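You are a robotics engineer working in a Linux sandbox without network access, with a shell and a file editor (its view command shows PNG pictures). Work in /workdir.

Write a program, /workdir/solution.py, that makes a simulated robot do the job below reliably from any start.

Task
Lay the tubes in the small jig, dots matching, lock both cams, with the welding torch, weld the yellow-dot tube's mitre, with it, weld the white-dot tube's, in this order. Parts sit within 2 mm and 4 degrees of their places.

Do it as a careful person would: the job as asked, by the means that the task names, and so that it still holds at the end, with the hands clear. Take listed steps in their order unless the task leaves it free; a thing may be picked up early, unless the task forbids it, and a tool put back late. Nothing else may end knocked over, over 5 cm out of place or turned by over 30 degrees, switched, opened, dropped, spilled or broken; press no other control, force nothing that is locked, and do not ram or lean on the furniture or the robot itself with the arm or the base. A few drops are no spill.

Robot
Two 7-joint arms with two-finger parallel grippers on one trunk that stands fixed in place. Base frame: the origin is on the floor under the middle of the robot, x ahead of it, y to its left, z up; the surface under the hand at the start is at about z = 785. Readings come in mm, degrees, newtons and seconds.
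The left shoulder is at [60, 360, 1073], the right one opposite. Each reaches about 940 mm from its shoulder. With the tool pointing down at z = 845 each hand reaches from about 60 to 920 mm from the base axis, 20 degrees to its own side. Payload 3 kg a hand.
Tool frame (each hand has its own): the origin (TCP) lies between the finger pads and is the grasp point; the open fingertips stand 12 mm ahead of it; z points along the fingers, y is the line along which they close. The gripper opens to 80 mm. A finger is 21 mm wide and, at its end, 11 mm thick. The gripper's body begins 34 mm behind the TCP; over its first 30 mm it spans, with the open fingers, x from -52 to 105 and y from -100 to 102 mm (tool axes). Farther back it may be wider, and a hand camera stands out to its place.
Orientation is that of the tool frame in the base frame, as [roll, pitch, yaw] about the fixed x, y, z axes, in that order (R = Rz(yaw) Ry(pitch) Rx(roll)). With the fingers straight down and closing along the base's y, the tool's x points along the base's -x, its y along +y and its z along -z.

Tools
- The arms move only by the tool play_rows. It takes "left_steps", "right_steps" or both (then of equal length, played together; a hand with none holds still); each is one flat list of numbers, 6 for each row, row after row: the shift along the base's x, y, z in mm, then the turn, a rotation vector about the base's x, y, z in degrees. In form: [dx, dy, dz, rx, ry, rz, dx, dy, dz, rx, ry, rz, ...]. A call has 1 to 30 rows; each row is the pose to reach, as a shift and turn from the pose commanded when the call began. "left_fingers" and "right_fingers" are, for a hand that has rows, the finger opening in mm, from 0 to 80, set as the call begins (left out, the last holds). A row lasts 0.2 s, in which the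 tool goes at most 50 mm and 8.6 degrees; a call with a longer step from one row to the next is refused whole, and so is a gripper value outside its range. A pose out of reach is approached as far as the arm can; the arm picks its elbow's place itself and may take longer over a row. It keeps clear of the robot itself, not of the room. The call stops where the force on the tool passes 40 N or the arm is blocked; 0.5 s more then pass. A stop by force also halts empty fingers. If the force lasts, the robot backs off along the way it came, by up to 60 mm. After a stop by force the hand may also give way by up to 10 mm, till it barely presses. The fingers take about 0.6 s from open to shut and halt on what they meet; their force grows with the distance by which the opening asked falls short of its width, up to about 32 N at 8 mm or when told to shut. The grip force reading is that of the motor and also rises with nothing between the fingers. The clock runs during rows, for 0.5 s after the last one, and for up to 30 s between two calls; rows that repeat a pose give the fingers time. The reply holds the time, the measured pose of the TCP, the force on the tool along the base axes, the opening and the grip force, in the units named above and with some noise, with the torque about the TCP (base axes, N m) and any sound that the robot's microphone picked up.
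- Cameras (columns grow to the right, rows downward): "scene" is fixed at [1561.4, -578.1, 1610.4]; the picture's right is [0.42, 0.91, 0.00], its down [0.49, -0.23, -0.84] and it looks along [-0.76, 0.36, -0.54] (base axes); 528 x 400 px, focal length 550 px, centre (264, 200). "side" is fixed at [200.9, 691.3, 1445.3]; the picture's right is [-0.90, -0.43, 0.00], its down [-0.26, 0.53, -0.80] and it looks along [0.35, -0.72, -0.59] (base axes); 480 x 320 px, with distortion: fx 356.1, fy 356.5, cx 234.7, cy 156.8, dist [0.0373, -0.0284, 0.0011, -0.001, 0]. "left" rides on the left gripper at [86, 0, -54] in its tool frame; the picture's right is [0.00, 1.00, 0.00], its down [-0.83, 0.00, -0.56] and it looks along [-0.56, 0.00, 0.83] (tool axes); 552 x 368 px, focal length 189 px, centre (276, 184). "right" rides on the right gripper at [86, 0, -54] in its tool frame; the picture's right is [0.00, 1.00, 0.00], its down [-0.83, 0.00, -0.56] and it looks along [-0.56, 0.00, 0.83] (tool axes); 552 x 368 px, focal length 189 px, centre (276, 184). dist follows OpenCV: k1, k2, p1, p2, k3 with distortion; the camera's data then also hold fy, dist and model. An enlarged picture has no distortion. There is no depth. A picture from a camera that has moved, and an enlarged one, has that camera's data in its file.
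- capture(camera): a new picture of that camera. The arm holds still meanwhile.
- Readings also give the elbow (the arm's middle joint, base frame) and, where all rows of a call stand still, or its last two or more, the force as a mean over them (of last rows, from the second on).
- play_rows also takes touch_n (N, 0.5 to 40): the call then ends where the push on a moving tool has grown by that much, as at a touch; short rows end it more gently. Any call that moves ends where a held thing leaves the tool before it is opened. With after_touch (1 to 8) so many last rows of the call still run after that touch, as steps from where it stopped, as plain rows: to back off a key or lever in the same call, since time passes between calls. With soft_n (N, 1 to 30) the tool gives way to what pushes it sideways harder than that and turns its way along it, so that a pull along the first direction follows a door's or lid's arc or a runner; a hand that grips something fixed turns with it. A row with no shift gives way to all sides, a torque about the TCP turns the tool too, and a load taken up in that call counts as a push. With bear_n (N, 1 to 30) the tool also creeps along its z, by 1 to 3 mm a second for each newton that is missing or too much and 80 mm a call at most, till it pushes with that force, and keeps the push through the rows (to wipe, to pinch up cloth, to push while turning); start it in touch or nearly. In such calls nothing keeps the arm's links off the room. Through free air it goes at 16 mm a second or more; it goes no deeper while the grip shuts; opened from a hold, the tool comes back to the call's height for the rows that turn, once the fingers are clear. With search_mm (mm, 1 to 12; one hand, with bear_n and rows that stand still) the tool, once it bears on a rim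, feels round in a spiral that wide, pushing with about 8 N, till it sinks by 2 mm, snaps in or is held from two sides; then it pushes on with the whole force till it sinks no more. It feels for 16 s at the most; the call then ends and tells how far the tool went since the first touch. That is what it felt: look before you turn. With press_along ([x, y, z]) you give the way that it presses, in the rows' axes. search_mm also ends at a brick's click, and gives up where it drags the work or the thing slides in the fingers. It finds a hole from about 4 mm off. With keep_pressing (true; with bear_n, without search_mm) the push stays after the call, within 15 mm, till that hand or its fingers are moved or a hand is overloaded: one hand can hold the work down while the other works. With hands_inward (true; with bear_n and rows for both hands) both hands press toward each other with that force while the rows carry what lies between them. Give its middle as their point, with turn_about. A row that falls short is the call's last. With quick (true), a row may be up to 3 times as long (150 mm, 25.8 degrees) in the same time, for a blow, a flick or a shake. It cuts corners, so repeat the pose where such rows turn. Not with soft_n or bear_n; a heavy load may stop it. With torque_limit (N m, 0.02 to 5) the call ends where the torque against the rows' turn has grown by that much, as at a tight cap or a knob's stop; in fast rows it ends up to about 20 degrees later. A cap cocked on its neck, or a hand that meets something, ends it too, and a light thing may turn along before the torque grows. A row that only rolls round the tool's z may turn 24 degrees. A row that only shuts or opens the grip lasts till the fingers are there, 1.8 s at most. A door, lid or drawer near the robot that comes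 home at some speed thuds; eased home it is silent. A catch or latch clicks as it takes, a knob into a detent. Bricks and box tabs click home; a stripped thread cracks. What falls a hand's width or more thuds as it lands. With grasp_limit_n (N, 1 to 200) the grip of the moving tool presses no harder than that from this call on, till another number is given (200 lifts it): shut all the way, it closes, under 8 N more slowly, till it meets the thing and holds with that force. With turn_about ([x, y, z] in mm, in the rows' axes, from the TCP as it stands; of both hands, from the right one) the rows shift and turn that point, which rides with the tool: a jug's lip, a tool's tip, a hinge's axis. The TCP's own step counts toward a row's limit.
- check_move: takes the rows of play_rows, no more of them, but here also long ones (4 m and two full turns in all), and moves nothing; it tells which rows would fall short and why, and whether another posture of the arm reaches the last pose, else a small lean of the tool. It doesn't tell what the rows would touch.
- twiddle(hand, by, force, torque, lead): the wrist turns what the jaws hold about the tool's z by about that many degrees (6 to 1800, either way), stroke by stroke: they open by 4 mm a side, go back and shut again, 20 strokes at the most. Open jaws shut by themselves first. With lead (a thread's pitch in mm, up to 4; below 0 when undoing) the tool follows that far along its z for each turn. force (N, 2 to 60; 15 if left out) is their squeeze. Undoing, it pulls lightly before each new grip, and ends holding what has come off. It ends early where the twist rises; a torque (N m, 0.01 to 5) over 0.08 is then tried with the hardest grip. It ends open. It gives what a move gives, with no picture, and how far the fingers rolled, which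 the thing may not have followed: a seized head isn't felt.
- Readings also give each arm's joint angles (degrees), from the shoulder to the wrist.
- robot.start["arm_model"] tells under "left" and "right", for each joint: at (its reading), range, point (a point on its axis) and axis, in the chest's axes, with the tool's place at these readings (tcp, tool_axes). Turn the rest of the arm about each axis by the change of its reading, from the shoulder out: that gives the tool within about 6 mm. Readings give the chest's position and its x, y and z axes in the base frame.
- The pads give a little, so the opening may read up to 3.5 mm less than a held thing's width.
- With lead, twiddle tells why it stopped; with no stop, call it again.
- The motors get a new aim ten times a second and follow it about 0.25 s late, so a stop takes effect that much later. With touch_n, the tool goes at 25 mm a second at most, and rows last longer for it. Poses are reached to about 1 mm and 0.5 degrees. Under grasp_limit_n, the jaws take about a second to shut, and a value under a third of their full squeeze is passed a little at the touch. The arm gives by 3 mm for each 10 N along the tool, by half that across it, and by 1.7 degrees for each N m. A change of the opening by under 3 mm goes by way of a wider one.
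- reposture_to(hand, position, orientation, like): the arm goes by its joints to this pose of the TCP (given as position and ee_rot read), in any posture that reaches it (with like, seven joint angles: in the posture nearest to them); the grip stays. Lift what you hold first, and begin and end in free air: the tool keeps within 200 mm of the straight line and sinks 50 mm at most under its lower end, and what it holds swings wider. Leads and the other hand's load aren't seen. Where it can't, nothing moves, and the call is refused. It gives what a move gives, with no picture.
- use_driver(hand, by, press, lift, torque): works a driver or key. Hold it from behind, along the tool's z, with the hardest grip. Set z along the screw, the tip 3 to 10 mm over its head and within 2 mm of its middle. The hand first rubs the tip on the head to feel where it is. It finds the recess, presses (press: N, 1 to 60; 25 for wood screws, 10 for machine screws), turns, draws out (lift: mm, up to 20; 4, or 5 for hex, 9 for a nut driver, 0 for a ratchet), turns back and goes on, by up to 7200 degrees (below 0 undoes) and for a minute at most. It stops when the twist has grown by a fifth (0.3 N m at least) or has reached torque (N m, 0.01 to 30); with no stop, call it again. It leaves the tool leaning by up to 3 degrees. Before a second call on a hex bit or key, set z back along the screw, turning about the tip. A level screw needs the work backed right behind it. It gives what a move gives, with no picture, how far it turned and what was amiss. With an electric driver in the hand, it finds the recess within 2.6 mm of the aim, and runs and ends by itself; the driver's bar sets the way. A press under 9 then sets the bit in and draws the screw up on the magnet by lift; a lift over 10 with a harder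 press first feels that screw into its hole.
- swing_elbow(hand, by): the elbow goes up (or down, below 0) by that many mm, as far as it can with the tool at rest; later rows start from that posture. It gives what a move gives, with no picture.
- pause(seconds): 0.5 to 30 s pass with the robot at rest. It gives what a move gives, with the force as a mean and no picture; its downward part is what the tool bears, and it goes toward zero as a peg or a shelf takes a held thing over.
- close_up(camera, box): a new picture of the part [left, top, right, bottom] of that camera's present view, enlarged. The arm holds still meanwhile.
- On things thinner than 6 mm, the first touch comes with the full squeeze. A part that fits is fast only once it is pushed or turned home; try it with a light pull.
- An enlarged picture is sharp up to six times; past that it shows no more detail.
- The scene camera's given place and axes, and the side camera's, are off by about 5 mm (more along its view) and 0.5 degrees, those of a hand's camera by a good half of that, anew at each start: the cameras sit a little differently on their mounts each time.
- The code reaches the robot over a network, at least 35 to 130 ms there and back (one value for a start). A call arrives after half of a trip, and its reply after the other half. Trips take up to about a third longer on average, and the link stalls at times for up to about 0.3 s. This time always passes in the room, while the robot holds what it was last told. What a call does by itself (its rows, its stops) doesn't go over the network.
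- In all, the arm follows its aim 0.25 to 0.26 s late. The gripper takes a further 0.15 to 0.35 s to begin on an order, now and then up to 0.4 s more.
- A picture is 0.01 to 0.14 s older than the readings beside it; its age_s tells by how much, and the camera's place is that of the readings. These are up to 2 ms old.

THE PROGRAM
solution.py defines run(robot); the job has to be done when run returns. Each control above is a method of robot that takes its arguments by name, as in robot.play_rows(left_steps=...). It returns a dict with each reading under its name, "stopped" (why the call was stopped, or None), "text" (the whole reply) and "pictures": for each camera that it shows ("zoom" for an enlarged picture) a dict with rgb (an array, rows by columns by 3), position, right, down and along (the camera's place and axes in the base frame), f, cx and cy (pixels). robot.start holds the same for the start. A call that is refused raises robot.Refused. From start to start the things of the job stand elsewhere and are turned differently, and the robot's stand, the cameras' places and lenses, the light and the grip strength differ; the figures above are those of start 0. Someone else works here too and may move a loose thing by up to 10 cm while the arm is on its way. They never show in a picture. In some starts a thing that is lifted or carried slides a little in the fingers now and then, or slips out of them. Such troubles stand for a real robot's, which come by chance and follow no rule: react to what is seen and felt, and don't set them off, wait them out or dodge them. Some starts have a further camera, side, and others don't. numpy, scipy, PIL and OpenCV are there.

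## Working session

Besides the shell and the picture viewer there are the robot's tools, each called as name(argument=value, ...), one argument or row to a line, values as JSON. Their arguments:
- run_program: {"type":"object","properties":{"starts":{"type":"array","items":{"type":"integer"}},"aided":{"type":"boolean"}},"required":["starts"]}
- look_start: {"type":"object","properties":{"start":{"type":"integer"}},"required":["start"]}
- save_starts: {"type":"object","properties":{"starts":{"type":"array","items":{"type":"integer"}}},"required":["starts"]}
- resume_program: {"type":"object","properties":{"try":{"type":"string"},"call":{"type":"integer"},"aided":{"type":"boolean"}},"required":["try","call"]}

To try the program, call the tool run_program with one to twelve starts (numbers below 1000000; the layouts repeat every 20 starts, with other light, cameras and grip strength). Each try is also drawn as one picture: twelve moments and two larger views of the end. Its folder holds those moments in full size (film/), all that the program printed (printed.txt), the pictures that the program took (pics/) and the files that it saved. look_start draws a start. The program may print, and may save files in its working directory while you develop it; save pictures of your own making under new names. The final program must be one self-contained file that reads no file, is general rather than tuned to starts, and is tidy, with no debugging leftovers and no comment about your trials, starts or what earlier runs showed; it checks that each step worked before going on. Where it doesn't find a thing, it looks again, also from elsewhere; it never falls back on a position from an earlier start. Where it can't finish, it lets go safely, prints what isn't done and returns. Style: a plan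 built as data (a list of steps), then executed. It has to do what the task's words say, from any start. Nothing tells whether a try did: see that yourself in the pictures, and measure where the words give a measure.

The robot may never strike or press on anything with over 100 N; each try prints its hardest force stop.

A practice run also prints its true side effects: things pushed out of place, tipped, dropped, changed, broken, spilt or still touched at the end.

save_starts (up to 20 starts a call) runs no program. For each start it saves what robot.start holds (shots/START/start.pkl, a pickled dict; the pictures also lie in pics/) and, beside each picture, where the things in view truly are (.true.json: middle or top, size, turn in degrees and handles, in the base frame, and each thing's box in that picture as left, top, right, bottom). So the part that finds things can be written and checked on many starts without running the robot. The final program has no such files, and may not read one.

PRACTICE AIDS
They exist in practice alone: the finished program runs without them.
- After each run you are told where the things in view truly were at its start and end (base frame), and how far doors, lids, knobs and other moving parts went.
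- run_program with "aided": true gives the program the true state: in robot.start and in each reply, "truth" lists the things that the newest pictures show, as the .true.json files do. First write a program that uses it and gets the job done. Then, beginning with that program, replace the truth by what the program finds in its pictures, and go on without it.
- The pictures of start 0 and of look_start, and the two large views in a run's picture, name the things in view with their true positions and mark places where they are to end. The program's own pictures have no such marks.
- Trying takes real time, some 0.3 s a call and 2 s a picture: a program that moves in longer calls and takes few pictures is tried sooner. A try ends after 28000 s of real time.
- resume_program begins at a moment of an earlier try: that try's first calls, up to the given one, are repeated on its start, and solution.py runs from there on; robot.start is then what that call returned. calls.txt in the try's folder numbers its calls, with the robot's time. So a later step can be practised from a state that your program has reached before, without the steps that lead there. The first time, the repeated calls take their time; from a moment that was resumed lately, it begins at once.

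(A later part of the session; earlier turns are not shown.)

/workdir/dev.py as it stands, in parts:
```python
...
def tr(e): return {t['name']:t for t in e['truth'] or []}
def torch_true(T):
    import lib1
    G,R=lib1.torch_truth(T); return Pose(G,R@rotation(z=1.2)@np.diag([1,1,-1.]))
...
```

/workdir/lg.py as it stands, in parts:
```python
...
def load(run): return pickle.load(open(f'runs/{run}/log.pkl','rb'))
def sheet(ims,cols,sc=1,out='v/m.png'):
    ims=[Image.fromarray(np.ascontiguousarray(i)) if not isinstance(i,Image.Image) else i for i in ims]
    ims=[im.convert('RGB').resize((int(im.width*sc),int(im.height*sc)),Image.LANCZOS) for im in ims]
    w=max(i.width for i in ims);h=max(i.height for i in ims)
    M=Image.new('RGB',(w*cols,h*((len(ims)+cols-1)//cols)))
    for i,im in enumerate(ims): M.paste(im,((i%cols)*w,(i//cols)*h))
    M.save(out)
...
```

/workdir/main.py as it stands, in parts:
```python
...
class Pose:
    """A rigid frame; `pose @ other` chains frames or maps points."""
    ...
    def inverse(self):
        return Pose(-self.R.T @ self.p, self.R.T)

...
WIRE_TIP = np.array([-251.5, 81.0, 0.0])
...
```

```bash
cd /workdir && cat src/h_job.py
```

```text
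# ---------------------------------------------------------------- the job

ATTEMPTS = 5
PART_OPENING = 35.0
CARRY_HEIGHT = 52.0
TORCH_GRIP = Pose([8.0, 0.0, 1.5], rotation(z=180))
TRIGGER_OPENING = 70.0
# Left tool pose in the torch's frame with one finger 3 mm off the trigger; it pushes along its -y.
TRIGGER_REST = Pose([-14.0, 30.0, 2.0], rotation(z=-10) @ DOWN) @ Pose([8.0, -32.0, 0.0])
TRIGGER_READY, TRIGGER_PRESSED, TRIGGER_RELEASED = 5.5, 10.0, 4.5
WELD_STEP = 5.0 * 0.2
TIP_HEIGHT = 5.0
SEAM_LENGTH = SECTION * np.sqrt(2)


def torch_turn(heading, pitch, roll):
    """Orientation of the torch: tail to `heading`, raised by `pitch`, trigger rolled under by `roll`."""
    return rotation(z=heading) @ rotation(y=-pitch) @ rotation(x=180 + roll)


class Job:
    def __init__(self, robot):
        self.rig = Rig(robot)
        self.left, self.right = self.rig.left, self.rig.right
        self.jig = None
        self.cable_on_jig = False
        self.places = {}
        self.torch_rest = None
        self.torch_in_hand = None

    # ------------------------------------------------------------ finding the jig

    def park(self, hand):
        hand.travel(Pose([540.0, 440.0 * hand.sign, CLEAR_Z + 150], DOWN))

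    def find_jig(self):
        self.park(self.left)
        for x, y, yaw in [(560, -120, 20), (640, 40, 50), (450, -40, 0), (600, -320, -20)]:
            view = self.right.look(np.array([x, y, TABLE_Z]), 400, yaw, 12, radius=280)
            self.jig = search_jig(view, (x, y), 300, 300)
            if self.jig is not None:
                break
        else:
            raise Setback('the jig was not found')
        views = self.calibrate(self.right, [(210, 0, 35), (200, -50, 20), (190, 110, 20)])
        self.cable_on_jig = np.mean([cable_across(view, self.jig) for view in views]) > 0.5

    def calibrate(self, hand, viewpoints):
        """Measure the hand's camera and the jig together, with more pictures while they disagree."""
        middle, pictures = self.jig @ [0, 45, 0], []
        for extra_turn in (0, 25, -25):
            for distance, yaw, slant in viewpoints:
                pictures.append(hand.look(middle, distance, hand.azimuth(middle) + yaw + extra_turn, slant).picture)
            result = calibrate(pictures, self.jig)
            if result is not None:
                hand.mount, self.jig = result
                return [View(picture, hand.mount) for picture in pictures]
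        raise Setback("the jig's dots could not be measured")

    def clear_jig(self):
        """Get the right arm out of the way, and with it the torch's cable if that lies on the jig."""
        if self.cable_on_jig:
            self.take_torch()
            self.hold_torch_aside()
        else:
            self.park(self.right)

    def measure_jig(self):
        self.calibrate(self.left, [(200, 60, 22), (220, 0, 45), (190, -55, 25), (190, -125, 20)])

    # ------------------------------------------------------------ laying the parts

    def find_part(self, part):
        if part not in self.places:
            middle = self.jig @ [-20, 390, 15]
            views = [self.left.look(middle, 370, yaw, slant, radius=240)
                     for yaw, slant in [(-160, 25), (-90, 30), (20, 22)]]
            for other in (BAR, YELLOW, WHITE):
                pose, quality = search_part(views, other, middle, 220, 260)
                if quality > 0.42:
                    self.places[other] = pose
        return self.places.pop(part, None)

    def choose_grip(self, part, pose):
        """Tool pose in the part's frame; it leans toward the shoulder where the seat is far off."""
        def grip(side, lean):
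            along = 0.0 if part is BAR else -8.0 - lean
            return Pose([along, 0.0, 11.5], rotation(y=-lean) @ rotation(z=side) @ DOWN)

        seat = self.jig @ part.seat
        side = min((0, 180) if part is BAR else (0,), key=lambda side: max(
            abs(self.left.wrist_roll(place @ grip(side, 0)) + 45) for place in (pose, seat)))
        lean = next((lean for lean in range(0, 15, 2) if self.left.spare_reach(seat @ grip(side, lean)) > 20), 15)
        return grip(side, lean)

    def pick_part(self, part, pose):
        """Take hold of a part after a last look at it; returns the grip, or None if it isn't held."""
        hand, grip = self.left, self.choose_grip(part, pose)
        hand.untwist()
        above = (pose @ grip).raised(32)
        if not hand.travel(above, fingers=PART_OPENING):
            if not (hand.straighten(above.raised(120)) and hand.move(above)):
                return None
        view = hand.picture()
        dot = dot_centre(view, part.colour, pose @ DOT_IN_PART, 6.0)
        if dot is None:
            return None
        pose, quality = fit([Edges(view, 1.2)], part.shape, Pose(dot - DOT_IN_PART, pose.R), (0.3, 0.3, 0, 0, 0, 1.5))
        if quality < 0.3:
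            return None
        hand.move((pose @ grip).raised(20), exact=True)
        if hand.feel_toward(pose @ grip, 8, step=5) > 3:
            return None
        hand.set_fingers(0)
        if abs(hand.gap - SECTION) > 3:
            hand.set_fingers(PART_OPENING)
            return None
        return pose.inverse @ hand.pose

    def holds_part(self):
        return abs(self.left.gap - SECTION) < 3

    def look_at_grip(self, part, grip):
        """The grip as the camera sees it now."""
        view = self.left.picture()
        pose = self.left.pose @ grip.inverse
        pose, _ = fit([Edges(view, 4.0)], part.shape, pose, (4, 0, 2, 0, 3, 0), grip.p)
        pose, quality = fit([Edges(view, 1.2)], part.shape, pose, (1, 0.3, 0.7, 0.3, 1, 0.2), grip.p)
        return pose.inverse @ self.left.pose

    def seat_part(self, part, grip):
        """Carry the held part to its slot and lower it in; False if it didn't go down."""
        hand, seat = self.left, self.jig @ part.seat
        back = self.jig.R[:, 1]
        lead, slack = (2.5, 2.5) if part is BAR else (5.0, 1.5)
        over = (seat @ grip).shifted(lead * back).raised(CARRY_HEIGHT)
        hand.move(hand.pose.at_height(over.p[2]), over, speed=35)
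        for shift in (0.0, -1.2, 1.2):
            if not self.holds_part():
                return False
            grip = self.look_at_grip(part, grip)
            down = (seat @ grip).shifted((slack + shift) * back)
            near = down.shifted((lead - slack) * back)
            if hand.move(near.raised(35), near.raised(20), down.raised(20), speed=10, exact=True, touch_n=10):
                if hand.feel_toward(down.raised(-2), 10) < 4:
                    if part is BAR:
                        hand.feel_toward(hand.pose.shifted(-(slack + shift + 1.5) * back).raised(0.5), 4, step=1.5)
                    return True
            hand.move(over, speed=15)
        return False

    def is_seated(self, part, view):
        dot = dot_centre(view, part.colour, self.jig @ part.seat @ DOT_IN_PART)
        if dot is None:
            return False
        x, y, _ = self.jig.inverse @ dot - part.seat @ DOT_IN_PART
        return abs(x) < 2.0 and -2.0 < y < (2.0 if part is BAR else 4.0)

    def lay(self, part):
        for _ in range(ATTEMPTS):
            pose = self.find_part(part)
            grip = pose and self.pick_part(part, pose)
            if not grip:
                continue
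            if not self.seat_part(part, grip) and self.holds_part():
                self.left.move(self.left.pose.at_height(CLEAR_Z), (pose @ grip).at_height(CLEAR_Z), (pose @ grip).raised(20))
                self.left.feel_toward((pose @ grip).raised(-3), 6)
            self.left.set_fingers(PART_OPENING)
            self.left.move(self.left.pose.raised(35), speed=15)
            if self.is_seated(part, self.left.picture()):
                return
        raise Setback(f'the {part.name} could not be seated')

    # ------------------------------------------------------------ locking the cams

    def lock(self, cam):
        hand = self.left

        def grip(angle):
            return self.jig @ cam.knob(angle) @ Pose([0, 0, 3.5], rotation(z=90 - 90 * cam.side) @ DOWN)

        def seen_angle():
            return cam_angle(hand.picture(), self.jig, cam)[0]

        hand.untwist()
        hand.travel(grip(0).at_height(CLEAR_Z), fingers=30)
        for _ in range(3):
            angle = max(seen_angle(), 0.0)
            if angle > 84:
                return
            hand.move(grip(angle).raised(25), exact=True)
            if hand.feel_toward(grip(angle), 8, step=5) < 3:
                hand.set_fingers(0)
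                if 14 < hand.gap < 21:
                    hand.follow([grip(a) for a in np.linspace(angle, 91.5, 29)] + [grip(91.5)])
                hand.set_fingers(30)
            hand.move(hand.pose.at_height(CLEAR_Z), speed=25)
        if seen_angle() <= 84:
            raise Setback(f'the {cam.colour} cam did not lock')

    def check_parts(self):
        view = self.left.look(self.jig @ [0, 40, SECTION], 170, -90, 45)
        for part in (BAR, YELLOW, WHITE):
            if not self.is_seated(part, view):
                raise Setback(f'the {part.name} is off its place')

    # ------------------------------------------------------------ handling the torch

    def find_torch(self):
        middle = self.jig @ [-30, -230, 15]
        for yaw, slant in [(20, 8), (80, 15), (-40, 15)]:
            view = self.right.look(middle, 400, yaw, slant, radius=290)
            pose, quality = search_torch([view], middle, 220, 240)
            if quality > 0.42:
                return pose
        return None

    def holds_torch(self):
        return abs(self.right.gap - 2 * HANDLE_RADIUS + 2.5) < 4

    def take_torch(self):
        hand = self.right
        if self.torch_in_hand is not None and self.holds_torch():
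            return
        self.park(self.left)
        for _ in range(ATTEMPTS):
            pose = self.find_torch()
            if pose is None:
                continue
            pose = Pose(pose.p, torch_turn(pose.yaw, 0, 0))
            hand.travel((pose @ TORCH_GRIP).raised(55), fingers=60)
            view = hand.picture()
            pose, _ = fit([Edges(view, 3.0)], HANDLE, pose, (4, 3, 0, 0, 0, 2))
            pose, quality = fit([Edges(view, 1.5)], HANDLE, pose, (2, 1, 0, 0, 0, 0.5))
            if quality < 0.4:
                continue
            hand.move((pose @ TORCH_GRIP).raised(35))
            if hand.feel_toward(pose @ TORCH_GRIP, 10, step=5) > 4:
                continue
            hand.set_fingers(0)
            if self.holds_torch():
                self.torch_rest, self.torch_in_hand = pose, TORCH_GRIP.inverse
                hand.move(*self.lifting_path(), speed=22, turn=6)
                if self.holds_torch():
                    return
            hand.set_fingers(60)
        raise Setback('the torch could not be picked up')

    def lifting_path(self):
        """Tool poses that raise the torch and only then stand it up, so that its cable unwinds."""
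        place, heading = (self.torch_rest @ TORCH_GRIP).p, self.torch_rest.yaw
        stages = [(50, heading, 5, 0), (130, heading, 10, 0), (200, heading, 14, 40),
                  (250, heading - 5, 22, 80), (350, self.jig.yaw + 12, 52, 90)]
        return [Pose(place + [0, 0, rise], torch_turn(*angles) @ TORCH_GRIP.R) for rise, *angles in stages]

    def look_at_torch(self):
        """Update how the torch sits in the fingers from the right hand's own camera."""
        view = self.right.picture()
        coarse, tool = [Edges(view, 4.0)], self.right.pose
        twists = [tool @ Pose(R=rotation(y=twist)) @ TORCH_GRIP.inverse for twist in np.arange(-24, 25, 1.5)]
        pose = max(twists + [tool @ self.torch_in_hand], key=lambda pose: match(coarse, HANDLE, pose))
        pose, _ = fit(coarse, HANDLE, pose, (3, 0, 2, 3, 2, 0), TORCH_GRIP.p)
        pose, quality = fit([Edges(view, 1.5)], HANDLE, pose, (1, 0.3, 0.7, 2, 0.7, 0.3), TORCH_GRIP.p)
        self.torch_in_hand = tool.inverse @ pose
        return quality

    def torch_at(self, tip, turn):
        """Tool pose that puts the wire's tip at a point."""
        return Pose(tip, turn) @ Pose(-WIRE_TIP) @ self.torch_in_hand.inverse

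    def hold_torch_aside(self):
        self.look_at_torch()
        turn = torch_turn(self.jig.yaw + 12, 52, 90)
        self.right.move(self.torch_at(self.jig @ [-60, -200, 90], turn), speed=25, turn=5)

    def put_torch_back(self):
        hand = self.right
        self.park(self.left)
        hand.move(*self.lifting_path()[:0:-1], speed=22, turn=6)
        self.look_at_torch()
        down = self.torch_rest @ self.torch_in_hand.inverse
        hand.move(down.raised(50), speed=20, turn=5, touch_n=15)
        hand.feel_toward(down.raised(-3), 10, step=5)
        hand.set_fingers(60)
        self.torch_in_hand = None
        hand.move(hand.pose.raised(100), speed=25)
        self.park(hand)

    # ------------------------------------------------------------ welding

    def seam_point(self, part, along, height=TIP_HEIGHT):
        """A point over the top of a tube's mitre, `along` mm from the frame's outer corner."""
        inward = along / np.sqrt(2)
        return self.jig @ [np.sign(part.seat.p[0]) * (80 - inward), inward - 12.5, SECTION + height]

    def welding_turn(self):
        """The most upright stance of the torch with which both hands reach both seams."""
        def spare(turn):
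            torches = [Pose(self.seam_point(part, 0), turn) @ Pose(-WIRE_TIP) for part in (YELLOW, WHITE)]
            return min(min(self.right.spare_reach(torch @ TORCH_GRIP), self.left.spare_reach(torch @ TRIGGER_REST))
                       for torch in torches)

        turns = [torch_turn(self.jig.yaw + heading, pitch, 90) for pitch in range(52, 70, 4) for heading in (12, 8, 16)]
        return next((turn for turn in turns if spare(turn) > 25), max(turns, key=spare))

    def measure_tip(self):
        """Refine how the torch sits in the right hand from two side views by the left camera."""
        torch = self.right.pose @ self.torch_in_hand
        middle = torch @ (WIRE_TIP - 30 * NOZZLE_AXIS)
        wide, near = [], []
        for yaw in (15, -50):
            wide.append(self.left.look(middle, 200, self.left.azimuth(middle) + yaw, 60))
            near.append(self.left.picture(middle, 55))
        torch, _ = fit([Edges(view, 2.0) for view in wide], TORCH, torch, (2, 0.5, 2, 3, 2, 0.7), TORCH_GRIP.p)
        torch, _ = fit([Edges(view, 1.0) for view in wide], TORCH, torch, (1, 0.3, 1, 1, 0.5, 0.3), TORCH_GRIP.p)
        torch, _ = fit([Edges(view, 4.0) for view in near], NOZZLE, torch, (2, 2, 2, 0, 0, 0))
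        torch, quality = fit([Edges(view, 1.5) for view in near], NOZZLE, torch, (0.7, 0.7, 0.7, 0, 0, 0))
        self.torch_in_hand = self.right.pose.inverse @ torch
        return quality

    def trigger_pose(self, push):
        """Left tool pose with the trigger pushed; the right fingers centre the handle exactly."""
        held = self.torch_in_hand
        twist = np.degrees(np.arctan2(held.R[2, 0], -held.R[0, 0]))
        torch = Pose(held.p * [1, 0, 1], rotation(y=twist) @ rotation(z=180))
        return self.right.pose @ torch @ TRIGGER_REST @ Pose([0, -push, 0])

    def weld_run(self, part, start, end, depth):
        """One pull of the trigger along part of a seam; True if the switch clicked."""
        spots = np.linspace(start, end, round((end - start) / WELD_STEP) + 1)
        spots = np.r_[[start] * int(start < 3), spots, [end] * (1 + int(end > SEAM_LENGTH - 3))]
        shifts = [self.seam_point(part, spot) - self.seam_point(part, start) for spot in spots]
        pushes = [depth] * (len(spots) - 1) + [TRIGGER_RELEASED]
        self.rig.play({self.right: [self.right.pose.shifted(shift) for shift in shifts],
                       self.left: [self.trigger_pose(push).shifted(shift) for push, shift in zip(pushes, shifts)]})
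        return 'click' in self.rig.readings['text']

    def weld(self, part):
        left, right, turn = self.left, self.right, self.welding_turn()
        for height in (80, 45, 25):
            self.look_at_torch()
            right.move(self.torch_at(self.seam_point(part, 0, height), turn), speed=25, turn=5)
        self.look_at_torch()
        left.untwist()
        self.measure_tip()
        turn = (right.pose @ self.torch_in_hand).R
        right.move(self.torch_at(self.seam_point(part, 1.2), turn), speed=8, exact=True)
        rest = self.trigger_pose(0)
        left.move(left.pose @ Pose([0, 0, -60]), rest @ Pose([0, 0, -130]), fingers=TRIGGER_OPENING)
        left.move(rest @ Pose([0, 0, -40]), rest, speed=20, exact=True)
        left.move(self.trigger_pose(TRIGGER_READY), speed=4)
        for start, end in [(1.2, SEAM_LENGTH / 2), (SEAM_LENGTH / 2, SEAM_LENGTH - 1.2)]:
            self.look_at_torch_dev()
            print('click', self.weld_run(part, start, end, TRIGGER_PRESSED))
        self.look_at_torch_dev()
        rest = self.trigger_pose(0)
        left.move(rest, rest @ Pose([0, 0, -130]), speed=20)
        right.move(right.pose.raised(30), right.pose.shifted([0, -60, 50]), speed=20)
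        for slant in (20, 40):
            left.look(self.seam_point(part, SEAM_LENGTH / 2, 0), 170, -90, slant, radius=35)
        left.move(left.pose.shifted([0, 120, 30]))

    def look_at_torch_dev(self):
        self.right.picture()


PLAN = [
    ('find the jig', Job.find_jig),
    ('clear the way to the jig', Job.clear_jig),
    ('measure the jig', Job.measure_jig),
    ('lay the red-dot bar', Job.lay, BAR),
    ('lay the yellow-dot tube', Job.lay, YELLOW),
    ('lay the white-dot tube', Job.lay, WHITE),
    ('lock the yellow cam', Job.lock, YELLOW_CAM),
    ('lock the white cam', Job.lock, WHITE_CAM),
    ('check the parts', Job.check_parts),
    ('take the torch', Job.take_torch),
    ("weld the yellow-dot tube's mitre", Job.weld, YELLOW),
    ("weld the white-dot tube's mitre", Job.weld, WHITE),
    ('put the torch back', Job.put_torch_back),
]


def run(robot):
    job = Job(robot)
    for number, (title, action, *arguments) in enumerate(PLAN):
        try:
            action(job, *arguments)
        except (Setback, robot.Refused) as reason:
            print(f'Stopped: {reason}. Not done: ' + '; '.join(step[0] for step in PLAN[number:]) + '.')
            return
    print('The job is done.')
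```

```bash
cd /workdir && cat hook.py dev.py lg.py; nproc; free -g
```

```text
# ======== development hooks ========
import pickle as _pk, sys as _sys, functools as _ft, time as _time
np.set_printoptions(precision=2,suppress=True,linewidth=200)
_LOG=[]; _ST={'stack':[]}
def _w(*a):
    with open('log.txt','a') as f: f.write(' '*len(_ST['stack'])+' '.join(_fmt(x) for x in a)+'\n')
def _fmt(x):
    if isinstance(x,Pose): return '<%s %s>'%(np.round(x.p,1),np.round(Rotation.from_matrix(x.R).as_euler('xyz',degrees=True),1))
    if isinstance(x,(tuple,list)): return '('+' '.join(_fmt(y) for y in x)+')'
    if isinstance(x,(float,np.floating)): return '%.2f'%x
    if isinstance(x,Part): return x.colour
    if isinstance(x,Cam): return x.colour+'cam'
    if isinstance(x,(View,Job,dict)): return '.'
    return str(x)
class _Spy:
    def __init__(s,r): s.r=r; s.start=dict(r.start); s.Refused=r.Refused; s.n=0; s.last=r.start
    def __getattr__(s,k):
        def f(**a):
            s.n+=1
            try: r=getattr(s.r,k)(**a)
            except s.r.Refused as e: _w('REFUSED',k,str(e)); raise
            if k in('capture','close_up'):
                P=r['pictures'][a['camera'] if k=='capture' else 'zoom']; job=_ST['job']
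                _LOG.append(dict(tag='/'.join(_ST['stack']),n=s.n,hand=a['camera'],pic=P,truth=r.get('truth'),mount=getattr(job,a['camera']).mount,jig=job.jig and (job.jig.p,job.jig.R),
                    left=(job.left.pose.p,job.left.pose.R),right=(job.right.pose.p,job.right.pose.R),held=job.torch_in_hand and (job.torch_in_hand.p,job.torch_in_hand.R)))
                _ST['T']={t['name']:t for t in r.get('truth') or []}
                _w('#%d pic %d'%(s.n,len(_LOG)-1),a['camera'])
            else:
                s.last=r
                ex=[l for l in r['text'].split('\n') if not any(l.startswith(q) for q in('clock','left_','right_','chest','left joints','right joints','stops so'))]
                if k!='pause' or ex:
                    hs=[h for h in('left','right') if h+'_steps' in a or a.get('hand')==h]
                    _w('#%d'%s.n,r['clock'],k[:4],*[(h[0],len(a.get(h+'_steps',[]))//6,r[h+'_position'],'F',r[h+'_wrist_force'],'gap',r[h+'_finger_gap'],'q',[int(x) for x in r[h+'_joint angles']]) for h in hs],'!!' if ex else '',*ex)
            return r
        return f
def _trace(f,name):
    @_ft.wraps(f)
    def g(*a,**k):
        lab=name+''.join(':'+x.colour for x in a if isinstance(x,(Part,Cam)))
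        _w('>',lab); _ST['stack'].append(lab)
        try: r=f(*a,**k)
        finally: _ST['stack'].pop()
        ex=_ST['job'].torch_in_hand if 'torch' in name or 'tip' in name else None
        _w('<',lab,r,*(['tip in hand',ex@WIRE_TIP,ex] if ex else [])); return r
    return g
_SKIP={'holds_part','holds_torch','torch_at','seam_point','trigger_pose','lifting_path','park'}
_orig={}
for _k,_v in list(vars(Job).items()):
    if callable(_v) and not _k.startswith('_') and _k not in _SKIP: _orig[_v]=_trace(_v,_k); setattr(Job,_k,_orig[_v])
PLAN=[(t,_orig.get(f,f),*a) for t,f,*a in PLAN]
def _show(name):
    f=globals()[name]
    def g(*a,**k):
        r=f(*a,**k); _w('  =',name,r); return r
    globals()[name]=g
for _k in('search_jig','calibrate','cable_across','search_part','search_torch','cam_angle'): _show(_k)
_init=Job.__init__
def _init2(s,robot): _ST['job']=s; _init(s,robot)
Job.__init__=_init2
_run=run
def run(robot):
    t=_time.time()
    try: _run(_Spy(robot))
    finally: _pk.dump(dict(log=_LOG),open('log.pkl','wb')); _w('real s',_time.time()-t)
import glob,pickle,time,numpy as np
from lg import sheet
exec(''.join(open(f).read() for f in sorted(glob.glob('/workdir/src/[a-f]_*.py'))))
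np.set_printoptions(precision=2,suppress=True,linewidth=200)
def runs(pat): return [(r.split('start')[-1],pickle.load(open(r+'/log.pkl','rb'))) for r in sorted(glob.glob('runs/'+pat))]
def pics(D,pre): return [e for e in D['log'] if e['tag'].startswith(pre)]
def tr(e): return {t['name']:t for t in e['truth'] or []}
def torch_true(T):
    import lib1
    G,R=lib1.torch_truth(T); return Pose(G,R@rotation(z=1.2)@np.diag([1,1,-1.]))
def draw(view,shape,pose,k=1,col=(0,255,0),im=None):
    im=cv2.resize(view.rgb,None,fx=k,fy=k,interpolation=cv2.INTER_CUBIC) if im is None else im
    p,t=shape.outline(pose.inverse@view.pose.p)
    for u in view.project(pose@p)*k:
        if abs(u).max()<5000: cv2.circle(im,(int(u[0]),int(u[1])),0 if k<2 else 1,col,-1)
    return im
def diff(P,Q): D=Q.inverse@P; return np.r_[D.p,rotation_vector(D.R)]
import pickle,glob,sys,numpy as np
from PIL import Image
def load(run): return pickle.load(open(f'runs/{run}/log.pkl','rb'))
def sheet(ims,cols,sc=1,out='v/m.png'):
    ims=[Image.fromarray(np.ascontiguousarray(i)) if not isinstance(i,Image.Image) else i for i in ims]
    ims=[im.convert('RGB').resize((int(im.width*sc),int(im.height*sc)),Image.LANCZOS) for im in ims]
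    w=max(i.width for i in ims);h=max(i.height for i in ims)
    M=Image.new('RGB',(w*cols,h*((len(ims)+cols-1)//cols)))
    for i,im in enumerate(ims): M.paste(im,((i%cols)*w,(i//cols)*h))
    M.save(out)
if __name__=='__main__':
    L=load(sys.argv[1])['log']; print([e['tag'] for e in L]); sheet([e['pic']['rgb'] for e in L],4,.7)
2
               total        used        free      shared  buff/cache   available
Mem:               3           0           3           0           0           3
Swap:              0           0           0
```

```bash
cd /workdir && ls runs/022_start5 && cat > t10.py <<'E'
from dev import *
D=pickle.load(open('runs/022_start5/log.pkl','rb'))
for i,e in enumerate(D['log']):
    if i>=22: print(i,e['n'],e['tag'],e['hand'],e['pic']['rgb'].shape,[t['name'] for t in e['truth'] or []][:12].__len__())
E
python3 t10.py; cat lib1.py | sed -n 1,200p | grep -n -A14 "def torch_truth"
```

```text
calls.txt
film
film.png
log.pkl
log.txt
pics
printed.txt
solution.py
22 93 lay:yellow/find_part:yellow left (368, 552, 3) 12
23 96 lay:yellow/pick_part:yellow left (368, 552, 3) 12
24 104 lay:yellow/seat_part:yellow/look_at_grip:yellow left (368, 552, 3) 12
25 112 lay:yellow left (368, 552, 3) 12
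26 115 lay:white/pick_part:white left (368, 552, 3) 12
27 123 lay:white/seat_part:white/look_at_grip:white left (368, 552, 3) 12
28 131 lay:white left (368, 552, 3) 12
29 134 lock:yellow left (368, 552, 3) 12
30 144 lock:yellow left (368, 552, 3) 12
31 149 lock:white left (368, 552, 3) 12
32 159 lock:white left (368, 552, 3) 12
33 162 check_parts left (368, 552, 3) 12
34 166 take_torch/find_torch right (368, 552, 3) 12
35 169 take_torch right (368, 552, 3) 12
36 177 weld:yellow/look_at_torch right (368, 552, 3) 12
37 180 weld:yellow/look_at_torch right (368, 552, 3) 12
38 183 weld:yellow/look_at_torch right (368, 552, 3) 12
39 186 weld:yellow/look_at_torch right (368, 552, 3) 12
40 189 weld:yellow/measure_tip left (368, 552, 3) 12
41 191 weld:yellow/measure_tip left (368, 552, 3) 12
42 194 weld:yellow/measure_tip left (368, 552, 3) 12
43 196 weld:yellow/measure_tip left (368, 552, 3) 12
44 206 weld:yellow/look_at_torch_dev right (368, 552, 3) 12
45 209 weld:yellow/look_at_torch_dev right (368, 552, 3) 12
46 212 weld:yellow/look_at_torch_dev right (368, 552, 3) 12
47 217 weld:yellow left (368, 552, 3) 12
48 220 weld:yellow left (368, 552, 3) 12
49 223 weld:white/look_at_torch right (368, 552, 3) 12
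50 226 weld:white/look_at_torch right (368, 552, 3) 12
51 229 weld:white/look_at_torch right (368, 552, 3) 12
52 232 weld:white/look_at_torch right (368, 552, 3) 12
53 237 weld:white/measure_tip left (368, 552, 3) 12
54 239 weld:white/measure_tip left (368, 552, 3) 12
55 242 weld:white/measure_tip left (368, 552, 3) 12
56 244 weld:white/measure_tip left (368, 552, 3) 12
57 252 weld:white/look_at_torch_dev right (368, 552, 3) 12
58 255 weld:white/look_at_torch_dev right (368, 552, 3) 12
59 258 weld:white/look_at_torch_dev right (368, 552, 3) 12
60 263 weld:white left (368, 552, 3) 12
61 266 weld:white left (368, 552, 3) 12
62 273 put_torch_back/look_at_torch right (368, 552, 3) 12
66:def torch_truth(T):
67-    G=np.array(T['welding torch']['handles'][0]); N=np.array(T['gas nozzle']['centre']); m=np.array(T['torch trigger']['axis'])
68-    d=(N-G)/np.linalg.norm(N-G); m=m-d*(m@d); m/=np.linalg.norm(m)
69-    d0=NOZ/np.linalg.norm(NOZ); m0=np.array([0,0,1.])
70-    sg=-1
71-    R=np.c_[d,m,np.cross(d,m)]@np.c_[d0,m0,sg*np.cross(d0,m0)].T
72-    return N-R@NOZ,R
73-def hand_frames(T,sL=0):
74-    a,t,m=T.T
75-    def fr(z):
76-        return np.c_[-a,np.cross(z,-a),z]
77-    return fr(-m),fr(m)
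78-def heard(r): return [l for l in r['text'].split('\n') if 'heard' in l]
```

```bash
cd /workdir && awk '/> take_torch/{f=1} f' runs/022_start5/log.txt | cut -c1-220 | head -150
```

```text
> take_torch
 #163 310.10 play (l 23 (540.50 438.80 1055.00) F (-0.50 -0.10 0.30) gap 30.10 q (-26 -9 16 131 3 57 -12)) 
 > find_torch
  #164 312.10 play (r 7 (601.40 -311.10 1136.70) F (0.10 -0.10 -0.10) gap 80.10 q (-9 4 16 102 -3 84 -12)) 
  #166 pic 34 right
    = search_torch (<[ 621.9 -248.5  803.5] [-176.6   -0.1   37.3]> 0.55)
 < find_torch <[ 621.9 -248.5  803.5] [-176.6   -0.1   37.3]>
 #167 319.10 play (r 12 (627.90 -244.10 857.60) F (0.50 -0.50 0.10) gap 60.10 q (-4 24 15 120 -11 35 -18)) 
 #169 pic 35 right
 #170 321.60 play (r 2 (627.60 -243.40 837.00) F (-0.70 -0.20 -0.50) gap 60.10 q (-3 27 15 120 -12 33 -17)) 
 #171 323.80 play (r 8 (627.70 -243.30 802.00) F (0.20 0.10 -0.10) gap 60.10 q (-2 31 13 119 -13 30 -16)) 
 #172 325.80 play (r 4 (627.70 -243.40 802.10) F (0.60 -0.80 -0.20) gap 34.80 q (-2 31 13 119 -13 30 -16)) 
 #173 330.60 play (r 21 (627.10 -243.40 997.30) F (0.80 0.10 -6.60) gap 34.80 q (-29 20 32 109 28 68 -53)) 
 #174 335.40 play (r 21 (628.10 -242.50 1042.80) F (0.20 0.00 -6.80) gap 34.80 q (-36 35 36 94 42 95 -60)) 
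 #175 339.80 play (r 19 (627.30 -243.40 1152.10) F (-0.10 0.00 -7.40) gap 34.80 q (-48 25 44 104 65 96 -83)) 
< take_torch None tip in hand [259.5 -81.   -1.5] <[ 8.   0.  -1.5] [   0.    0. -180.]>
> weld:yellow
 > welding_turn
 < welding_turn [[ 0.6   0.77 -0.21]
 [ 0.13  0.16  0.98]
 [ 0.79 -0.62 -0.  ]]
 > look_at_torch
  #177 pic 36 right
 < look_at_torch 0.58 tip in hand [257.67 -82.65  14.98] <[ 7.6  0.2 -5.7] [  9.5   1.7 179.3]>
 #178 344.30 play (r 12 (627.70 -74.50 1152.90) F (0.70 -0.90 -7.30) gap 34.70 q (-35 18 50 110 76 72 -82)) 
 > look_at_torch
  #180 pic 37 right
 < look_at_torch 0.54 tip in hand [257.29 -82.58  18.72] <[ 7.4  0.  -5.1] [ 10.6   2.  179.3]>
 #181 347.10 play (r 4 (627.30 -75.40 1118.40) F (-0.30 -0.40 -7.00) gap 34.70 q (-34 21 48 111 74 69 -85)) 
 > look_at_torch
  #183 pic 38 right
 < look_at_torch 0.53 tip in hand [256.86 -82.57  17.3 ] <[ 7.   0.3 -5.3] [ 10.5   1.8 179.3]>
 #184 349.80 play (r 3 (627.40 -75.20 1097.00) F (-0.40 0.20 -6.80) gap 34.70 q (-33 22 48 112 75 68 -87)) 
 > look_at_torch
  #186 pic 39 right
 < look_at_torch 0.47 tip in hand [254.45 -86.16   7.25] <[ 5.2  1.  -3.1] [  6.8   0.2 178.5]>
 > measure_tip
  #187 355.70 play (l 19 (469.10 -72.80 989.90) F (-0.70 0.30 0.00) gap 30.10 q (-66 -17 113 140 -6 -6 30)) 
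  #189 pic 40 left
  #191 pic 41 left
  #192 363.20 play (l 14 (538.90 -36.10 990.80) F (0.20 0.10 0.20) gap 30.10 q (-88 -26 114 118 79 60 -112)) 
  #194 pic 42 left
  #196 pic 43 left
 < measure_tip 0.72 tip in hand [257.51 -80.65  10.21] <[ 7.3  3.1 -4.5] [  1.6   2.8 179.4]>
 #197 368.60 play (r 6 (630.20 -67.20 1076.50) F (0.20 -0.80 -6.70) gap 34.70 q (-31 25 47 112 74 66 -89)) 
 #198 369.60 play (r 2 (629.50 -66.90 1075.30) F (0.20 0.20 -8.00) gap 34.70 q (-31 25 47 112 74 66 -89)) 
 #199 370.60 play (r 2 (629.40 -67.00 1076.20) F (0.50 -1.00 -7.00) gap 34.70 q (-31 25 47 112 74 66 -89)) 
 #200 374.60 play (l 17 (601.90 55.30 1037.20) F (-0.10 -0.30 0.10) gap 70.30 q (-122 -30 129 123 118 103 -109)) 
 #201 377.60 play (l 12 (608.70 -73.60 1048.90) F (0.70 0.00 0.40) gap 70.30 q (-116 -33 136 113 128 90 -105)) 
 #202 378.60 play (l 2 (607.80 -73.30 1050.00) F (0.20 -0.60 0.10) gap 70.30 q (-116 -33 136 113 128 91 -106)) 
 #203 379.50 play (l 2 (608.50 -74.20 1049.50) F (0.10 0.50 -0.10) gap 70.30 q (-116 -33 136 113 128 90 -106)) 
 #204 380.90 play (l 4 (604.00 -73.20 1052.10) F (3.30 -1.20 -0.60) gap 70.70 q (-115 -31 135 114 128 90 -106)) 
 > look_at_torch_dev
  #206 pic 44 right
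 < look_at_torch_dev None tip in hand [257.51 -80.65  10.21] <[ 7.3  3.1 -4.5] [  1.6   2.8 179.4]>
 > weld_run:yellow
  #207 386.50 play (l 19 (614.60 -61.60 1050.40) F (1.20 -0.60 -2.00) gap 70.50 q (-116 -33 134 113 128 92 -104)) (r 19 (640.60 -55.70 1076.00) F (-1.30 0.00 -5.90) gap 34.70 q (-30 28 48 109 72 64 -88)) !! heard: click
 < weld_run:yellow True
 > look_at_torch_dev
  #209 pic 45 right
 < look_at_torch_dev None tip in hand [257.51 -80.65  10.21] <[ 7.3  3.1 -4.5] [  1.6   2.8 179.4]>
 > weld_run:yellow
  #210 392.10 play (l 19 (627.20 -50.50 1051.10) F (1.30 -0.60 -2.30) gap 70.50 q (-118 -35 134 111 127 93 -104)) (r 19 (653.20 -44.50 1076.50) F (0.10 0.30 -4.80) gap 34.70 q (-28 31 48 106 71 62 -87)) !! heard: click
 < weld_run:yellow True
 > look_at_torch_dev
  #212 pic 46 right
 < look_at_torch_dev None tip in hand [257.51 -80.65  10.21] <[ 7.3  3.1 -4.5] [  1.6   2.8 179.4]>
 #213 396.30 play (l 12 (625.90 78.30 1037.50) F (0.50 -0.70 0.10) gap 70.20 q (-126 -33 128 119 118 106 -107)) 
 #214 398.70 play (r 9 (653.30 -104.40 1125.70) F (-0.60 -0.40 -7.40) gap 34.70 q (-35 24 47 107 71 71 -83)) 
 #215 402.90 play (l 20 (549.30 -108.80 930.00) F (-2.20 4.70 -1.20) gap 70.20 q (-85 -56 111 94 60 69 -78)) !! left hand out of reach, approached as far as the arm can: row 18 (row 18: the arm would meet the other arm; 
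 #217 pic 47 left
 #218 405.70 play (l 5 (547.00 -78.00 931.50) F (0.10 0.00 -0.20) gap 70.20 q (-84 -47 112 107 73 60 -93)) 
 #220 pic 48 left
 #221 408.70 play (l 6 (547.50 41.20 961.20) F (0.10 -0.50 -0.50) gap 70.20 q (-79 -37 102 121 67 61 -103)) 
< weld:yellow None
> weld:white
 > welding_turn
 < welding_turn [[ 0.6   0.77 -0.21]
 [ 0.13  0.16  0.98]
 [ 0.79 -0.62 -0.  ]]
 > look_at_torch
  #223 pic 49 right
 < look_at_torch 0.27 tip in hand [234.72 -85.9  -81.83] <[-2.4  0.  -3.1] [ -1.  -17.9 178.8]>
 #224 413.70 play (r 15 (781.20 -77.70 1146.70) F (-0.10 -0.70 -6.90) gap 34.70 q (-22 53 47 75 74 73 -78)) 
 > look_at_torch
  #226 pic 50 right
 < look_at_torch 0.22 tip in hand [233.83 -83.67 -66.43] <[-7.9 -0.  -0.4] [  3.  -16.2 179.3]>
 #227 416.70 play (r 5 (779.00 -80.70 1107.80) F (-0.10 -0.80 -5.60) gap 34.70 q (-23 52 45 78 74 70 -82)) 
 > look_at_torch
  #229 pic 51 right
 < look_at_torch 0.24 tip in hand [244.22 -79.59 -61.09] <[-1.  -0.4 -2.6] [  11.5  -17.1 -180. ]>
 #230 420.20 play (r 7 (782.30 -78.60 1092.60) F (-0.20 -0.70 -6.50) gap 34.70 q (-23 48 45 84 78 61 -88)) 
 > look_at_torch
  #232 pic 52 right
 < look_at_torch 0.24 tip in hand [252.79 -65.42 -34.36] <[-1.2  0.1 -2.7] [  32.1  -16.8 -179.3]>
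 #233 422.80 play (l 3 (547.50 41.40 1005.20) F (-1.10 0.20 -0.10) gap 70.20 q (-75 -34 96 120 62 64 -100)) 
 #234 426.00 repo (l 0 (547.90 40.40 1005.20) F (0.00 -0.30 0.30) gap 70.20 q (7 6 23 124 23 41 -76)) 
 > measure_tip
  #235 430.20 play (l 18 (609.10 -55.40 993.20) F (0.30 -0.50 -0.10) gap 70.20 q (73 24 -37 121 -5 0 28)) 
  #237 pic 53 left
  #239 pic 54 left
  #240 436.00 play (l 14 (671.80 -8.50 993.70) F (-0.40 0.30 -0.20) gap 70.20 q (-28 48 64 104 -10 30 -59)) 
  #242 pic 55 left
  #244 pic 56 left
 < measure_tip 0.36 tip in hand [243.92 -71.14 -91.83] <[ -4.1  -2.7 -31.8] [  17.   -19.1 -177.9]>
 #245 442.00 play (r 9 (793.00 -48.40 1071.00) F (-0.30 -0.50 -7.20) gap 34.70 q (-19 53 45 79 77 59 -89)) 
 #246 446.00 play (l 17 (765.80 45.30 1029.60) F (-0.10 0.10 -0.60) gap 70.20 q (-37 87 82 87 25 39 -84)) 
 #247 448.80 play (l 11 (776.10 -74.50 1045.60) F (-3.50 15.70 -7.60) gap 70.10 q (-19 86 82 73 30 35 -85)) 
 #248 449.80 play (l 2 (777.10 -78.40 1046.60) F (-2.00 21.80 -9.60) gap 70.10 q (-18 86 82 72 30 35 -85)) 
 #249 450.80 play (l 2 (776.60 -79.90 1047.20) F (1.90 25.20 -11.40) gap 70.00 q (-18 85 82 72 30 35 -85)) 
 #250 452.70 play (l 9 (777.50 -87.70 1049.40) F (-0.30 1.80 0.30) gap 70.30 q (-16 86 82 70 30 35 -86)) !! stopped in row 7 (left hand): the force on the tool passed its limit at 42 N (the readings are from after the st
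 > look_at_torch_dev
  #252 pic 57 right
 < look_at_torch_dev None tip in hand [243.92 -71.14 -91.83] <[ -4.1  -2.7 -31.8] [  17.   -19.1 -177.9]>
 > weld_run:white
  #253 458.30 play (l 19 (766.90 -86.20 1052.80) F (-4.00 17.20 -7.00) gap 69.20 q (-19 87 84 76 31 31 -89)) (r 19 (787.70 -68.70 1079.30) F (2.10 -16.10 0.50) gap 34.70 q (-20 51 43 80 74 62 -87)) 
 < weld_run:white False
 > look_at_torch_dev
  #255 pic 58 right
 < look_at_torch_dev None tip in hand [243.92 -71.14 -91.83] <[ -4.1  -2.7 -31.8] [  17.   -19.1 -177.9]>
 > weld_run:white
  #256 463.90 play (l 19 (758.30 -84.00 1056.10) F (-4.20 30.50 -15.70) gap 69.20 q (-21 88 86 79 32 29 -91)) (r 19 (779.20 -65.80 1082.00) F (4.30 -30.90 8.00) gap 34.70 q (-21 49 44 82 74 62 -87)) 
 < weld_run:white False
 > look_at_torch_dev
  #258 pic 59 right
 < look_at_torch_dev None tip in hand [243.92 -71.14 -91.83] <[ -4.1  -2.7 -31.8] [  17.   -19.1 -177.9]>
 #259 466.00 play (l 13 (761.00 -88.10 1054.90) F (1.90 -0.10 -1.50) gap 69.90 q (-20 88 85 78 32 29 -91)) !! stopped in row 2 (left hand): the force on the tool passed its limit at 49 N (the readings are from after the 
 #260 468.40 play (r 9 (782.00 -130.20 1131.60) F (5.00 2.40 -11.60) gap 34.80 q (-27 44 44 83 72 67 -83)) 
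 #261 473.40 play (l 21 (688.10 -110.00 924.90) F (-0.20 8.70 0.40) gap 70.50 q (23 54 22 59 -17 66 -45)) 
 #263 pic 60 left
 #264 476.10 play (l 5 (679.30 -82.20 931.80) F (0.30 -0.70 -1.00) gap 70.50 q (8 46 32 81 -7 47 -56)) 
 #266 pic 61 left
 #267 479.10 play (l 6 (678.40 37.60 961.50) F (1.00 1.20 0.30) gap 70.50 q (-6 34 36 97 -1 46 -66)) 
< weld:white None
> put_torch_back
 #268 484.10 play (l 22 (540.00 439.80 1055.00) F (-0.40 -0.20 -0.10) gap 70.50 q (-26 -9 15 131 3 57 -12)) 
 #269 489.10 play (r 22 (627.10 -243.60 1070.70) F (0.60 0.20 -5.90) gap 34.70 q (-38 36 38 94 48 99 -62)) 
 #270 494.10 play (r 22 (627.10 -243.20 1010.40) F (-0.90 0.60 -5.70) gap 35.00 q (-30 23 32 105 34 76 -58)) 
 #271 498.90 play (r 21 (627.70 -242.40 933.00) F (-0.20 -0.60 -5.70) gap 35.00 q (-12 13 23 127 -1 30 -26)) 
 > look_at_torch
  #273 pic 62 right
 < look_at_torch 0.25 tip in hand [256.   -83.25 -85.12] <[ 16.4  -0.7 -10.2] [  8.3 -20.  179.4]>
 #274 504.50 play (r 8 (636.00 -236.00 848.60) F (-0.20 0.20 -6.40) gap 35.00 q (0 24 9 132 -16 3 -13)) 
 #275 507.60 play (r 11 (636.90 -237.00 804.20) F (0.90 0.00 -4.40) gap 35.00 q (4 31 3 130 -18 -2 -12)) !! stopped in row 11 (right hand): the force on the tool changed by as much as was asked; the commanded pose now li
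 #276 509.40 play (r 4 (637.80 -238.00 805.10) F (1.40 -2.10 3.50) gap 59.10 q (4 31 4 130 -18 -2 -12)) 
 #277 511.60 play (r 8 (635.90 -237.40 903.00) F (-0.30 -0.80 0.00) gap 59.30 q (-5 16 15 133 -13 9 -17)) 
 #278 514.80 play (r 13 (541.10 -440.10 1055.30) F (0.40 0.20 -0.90) gap 59.30 q (-17 -9 8 131 1 57 -10)) 
< put_torch_back None
real s 1265.77
```

```bash
cd /workdir && cat > t10.py <<'E'
from dev import *
D=pickle.load(open('runs/022_start5/log.pkl','rb'))
L=D['log']
ims=[]
for i in list(range(36,63)):
    e=L[i]; T=tr(e)
    try: t=torch_true(T)
    except Exception as x: print(i,'no',x); continue
    h=Pose(*e['right']).inverse@t
    print(i,e['tag'][-22:],e['hand'],h.p,Rotation.from_matrix(h.R).as_euler('xyz',degrees=True),h@WIRE_TIP)
sheet([L[i]['pic']['rgb'] for i in (39,44,46,49,40,41,42,43,47)],3,.9)
E
python3 t10.py
```

```text
36 d:yellow/look_at_torch right [ 6.94 -0.54 -0.76] [  3.91   1.12 179.45] [257.5  -83.74   9.68]
37 d:yellow/look_at_torch right [ 6.66 -0.16 -1.34] [  3.91   1.28 179.55] [257.33 -82.95   9.79]
38 d:yellow/look_at_torch right [ 6.97 -0.49 -0.48] [  4.03   1.31 179.64] [257.76 -82.86  10.97]
39 d:yellow/look_at_torch right [ 6.4  -0.1  -0.91] [  3.45   1.55 179.6 ] [257.1  -82.71  10.77]
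40 eld:yellow/measure_tip left [ 6.32 -0.17 -0.82] [  3.45   1.55 179.6 ] [257.02 -82.78  10.87]
41 eld:yellow/measure_tip left [ 6.32 -0.17 -0.82] [  3.45   1.55 179.6 ] [257.02 -82.78  10.87]
42 eld:yellow/measure_tip left [ 6.38 -0.09 -0.81] [  3.45   1.55 179.6 ] [257.08 -82.71  10.87]
43 eld:yellow/measure_tip left [ 6.38 -0.09 -0.81] [  3.45   1.55 179.6 ] [257.08 -82.71  10.87]
44 llow/look_at_torch_dev right [ 6.61 -0.17 -0.61] [  3.34   1.79 179.76] [257.49 -82.09  11.95]
45 llow/look_at_torch_dev right [ 7.04  0.1  -1.25] [  3.76   1.87 179.45] [257.45 -83.12  12.26]
46 llow/look_at_torch_dev right [ 7.54  0.12 -0.61] [  3.77   1.88 179.67] [258.27 -82.14  12.97]
47 weld:yellow left [ 6.05 -0.28 -6.69] [  -0.39  -20.69 -178.69] [242.92 -75.88 -96.08]
48 weld:yellow left [ 6.04  0.77 -6.92] [  -0.63  -20.46 -178.95] [242.81 -75.9  -95.66]
49 ld:white/look_at_torch right [ 6.04  0.77 -6.92] [  -0.63  -20.46 -178.95] [242.81 -75.9  -95.66]
50 ld:white/look_at_torch right [ 5.29  0.21 -6.49] [  -0.76  -20.5  -178.71] [242.26 -75.45 -95.58]
51 ld:white/look_at_torch right [ 6.43  0.41 -6.53] [  -0.72  -20.64 -178.9 ] [242.94 -76.07 -96.13]
52 ld:white/look_at_torch right [ 5.79  0.3  -6.63] [  -0.83  -20.43 -178.67] [242.88 -75.2  -95.51]
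53 weld:white/measure_tip left [ 5.78  0.29 -6.63] [  -0.74  -20.49 -178.68] [242.8  -75.28 -95.66]
54 weld:white/measure_tip left [ 5.78  0.29 -6.63] [  -0.74  -20.49 -178.68] [242.8  -75.28 -95.66]
55 weld:white/measure_tip left [ 5.84  0.37 -6.65] [  -0.74  -20.49 -178.68] [242.86 -75.2  -95.68]
56 weld:white/measure_tip left [ 5.86  0.23 -6.65] [  -0.74  -20.49 -178.68] [242.88 -75.34 -95.67]
57 hite/look_at_torch_dev right [ 5.7   0.71 -6.35] [  -0.7   -20.55 -178.95] [242.3  -75.99 -95.53]
58 hite/look_at_torch_dev right [ 6.15 -0.22 -6.04] [  -1.17  -20.41 -178.63] [243.16 -75.55 -95.3 ]
59 hite/look_at_torch_dev right [ 5.71  0.46 -6.68] [  -1.02  -20.33 -178.64] [242.89 -74.93 -95.42]
60 weld:white left [ 8.23  0.03 -5.19] [  -0.49  -21.93 -178.63] [243.15 -75.37 -99.75]
61 weld:white left [ 8.48 -0.18 -5.12] [  -0.46  -22.   -178.59] [243.34 -75.42 -99.94]
62 rch_back/look_at_torch right [ 8.37  0.21 -4.76] [  -0.13  -21.27 -178.88] [244.21 -76.2  -96.15]
```

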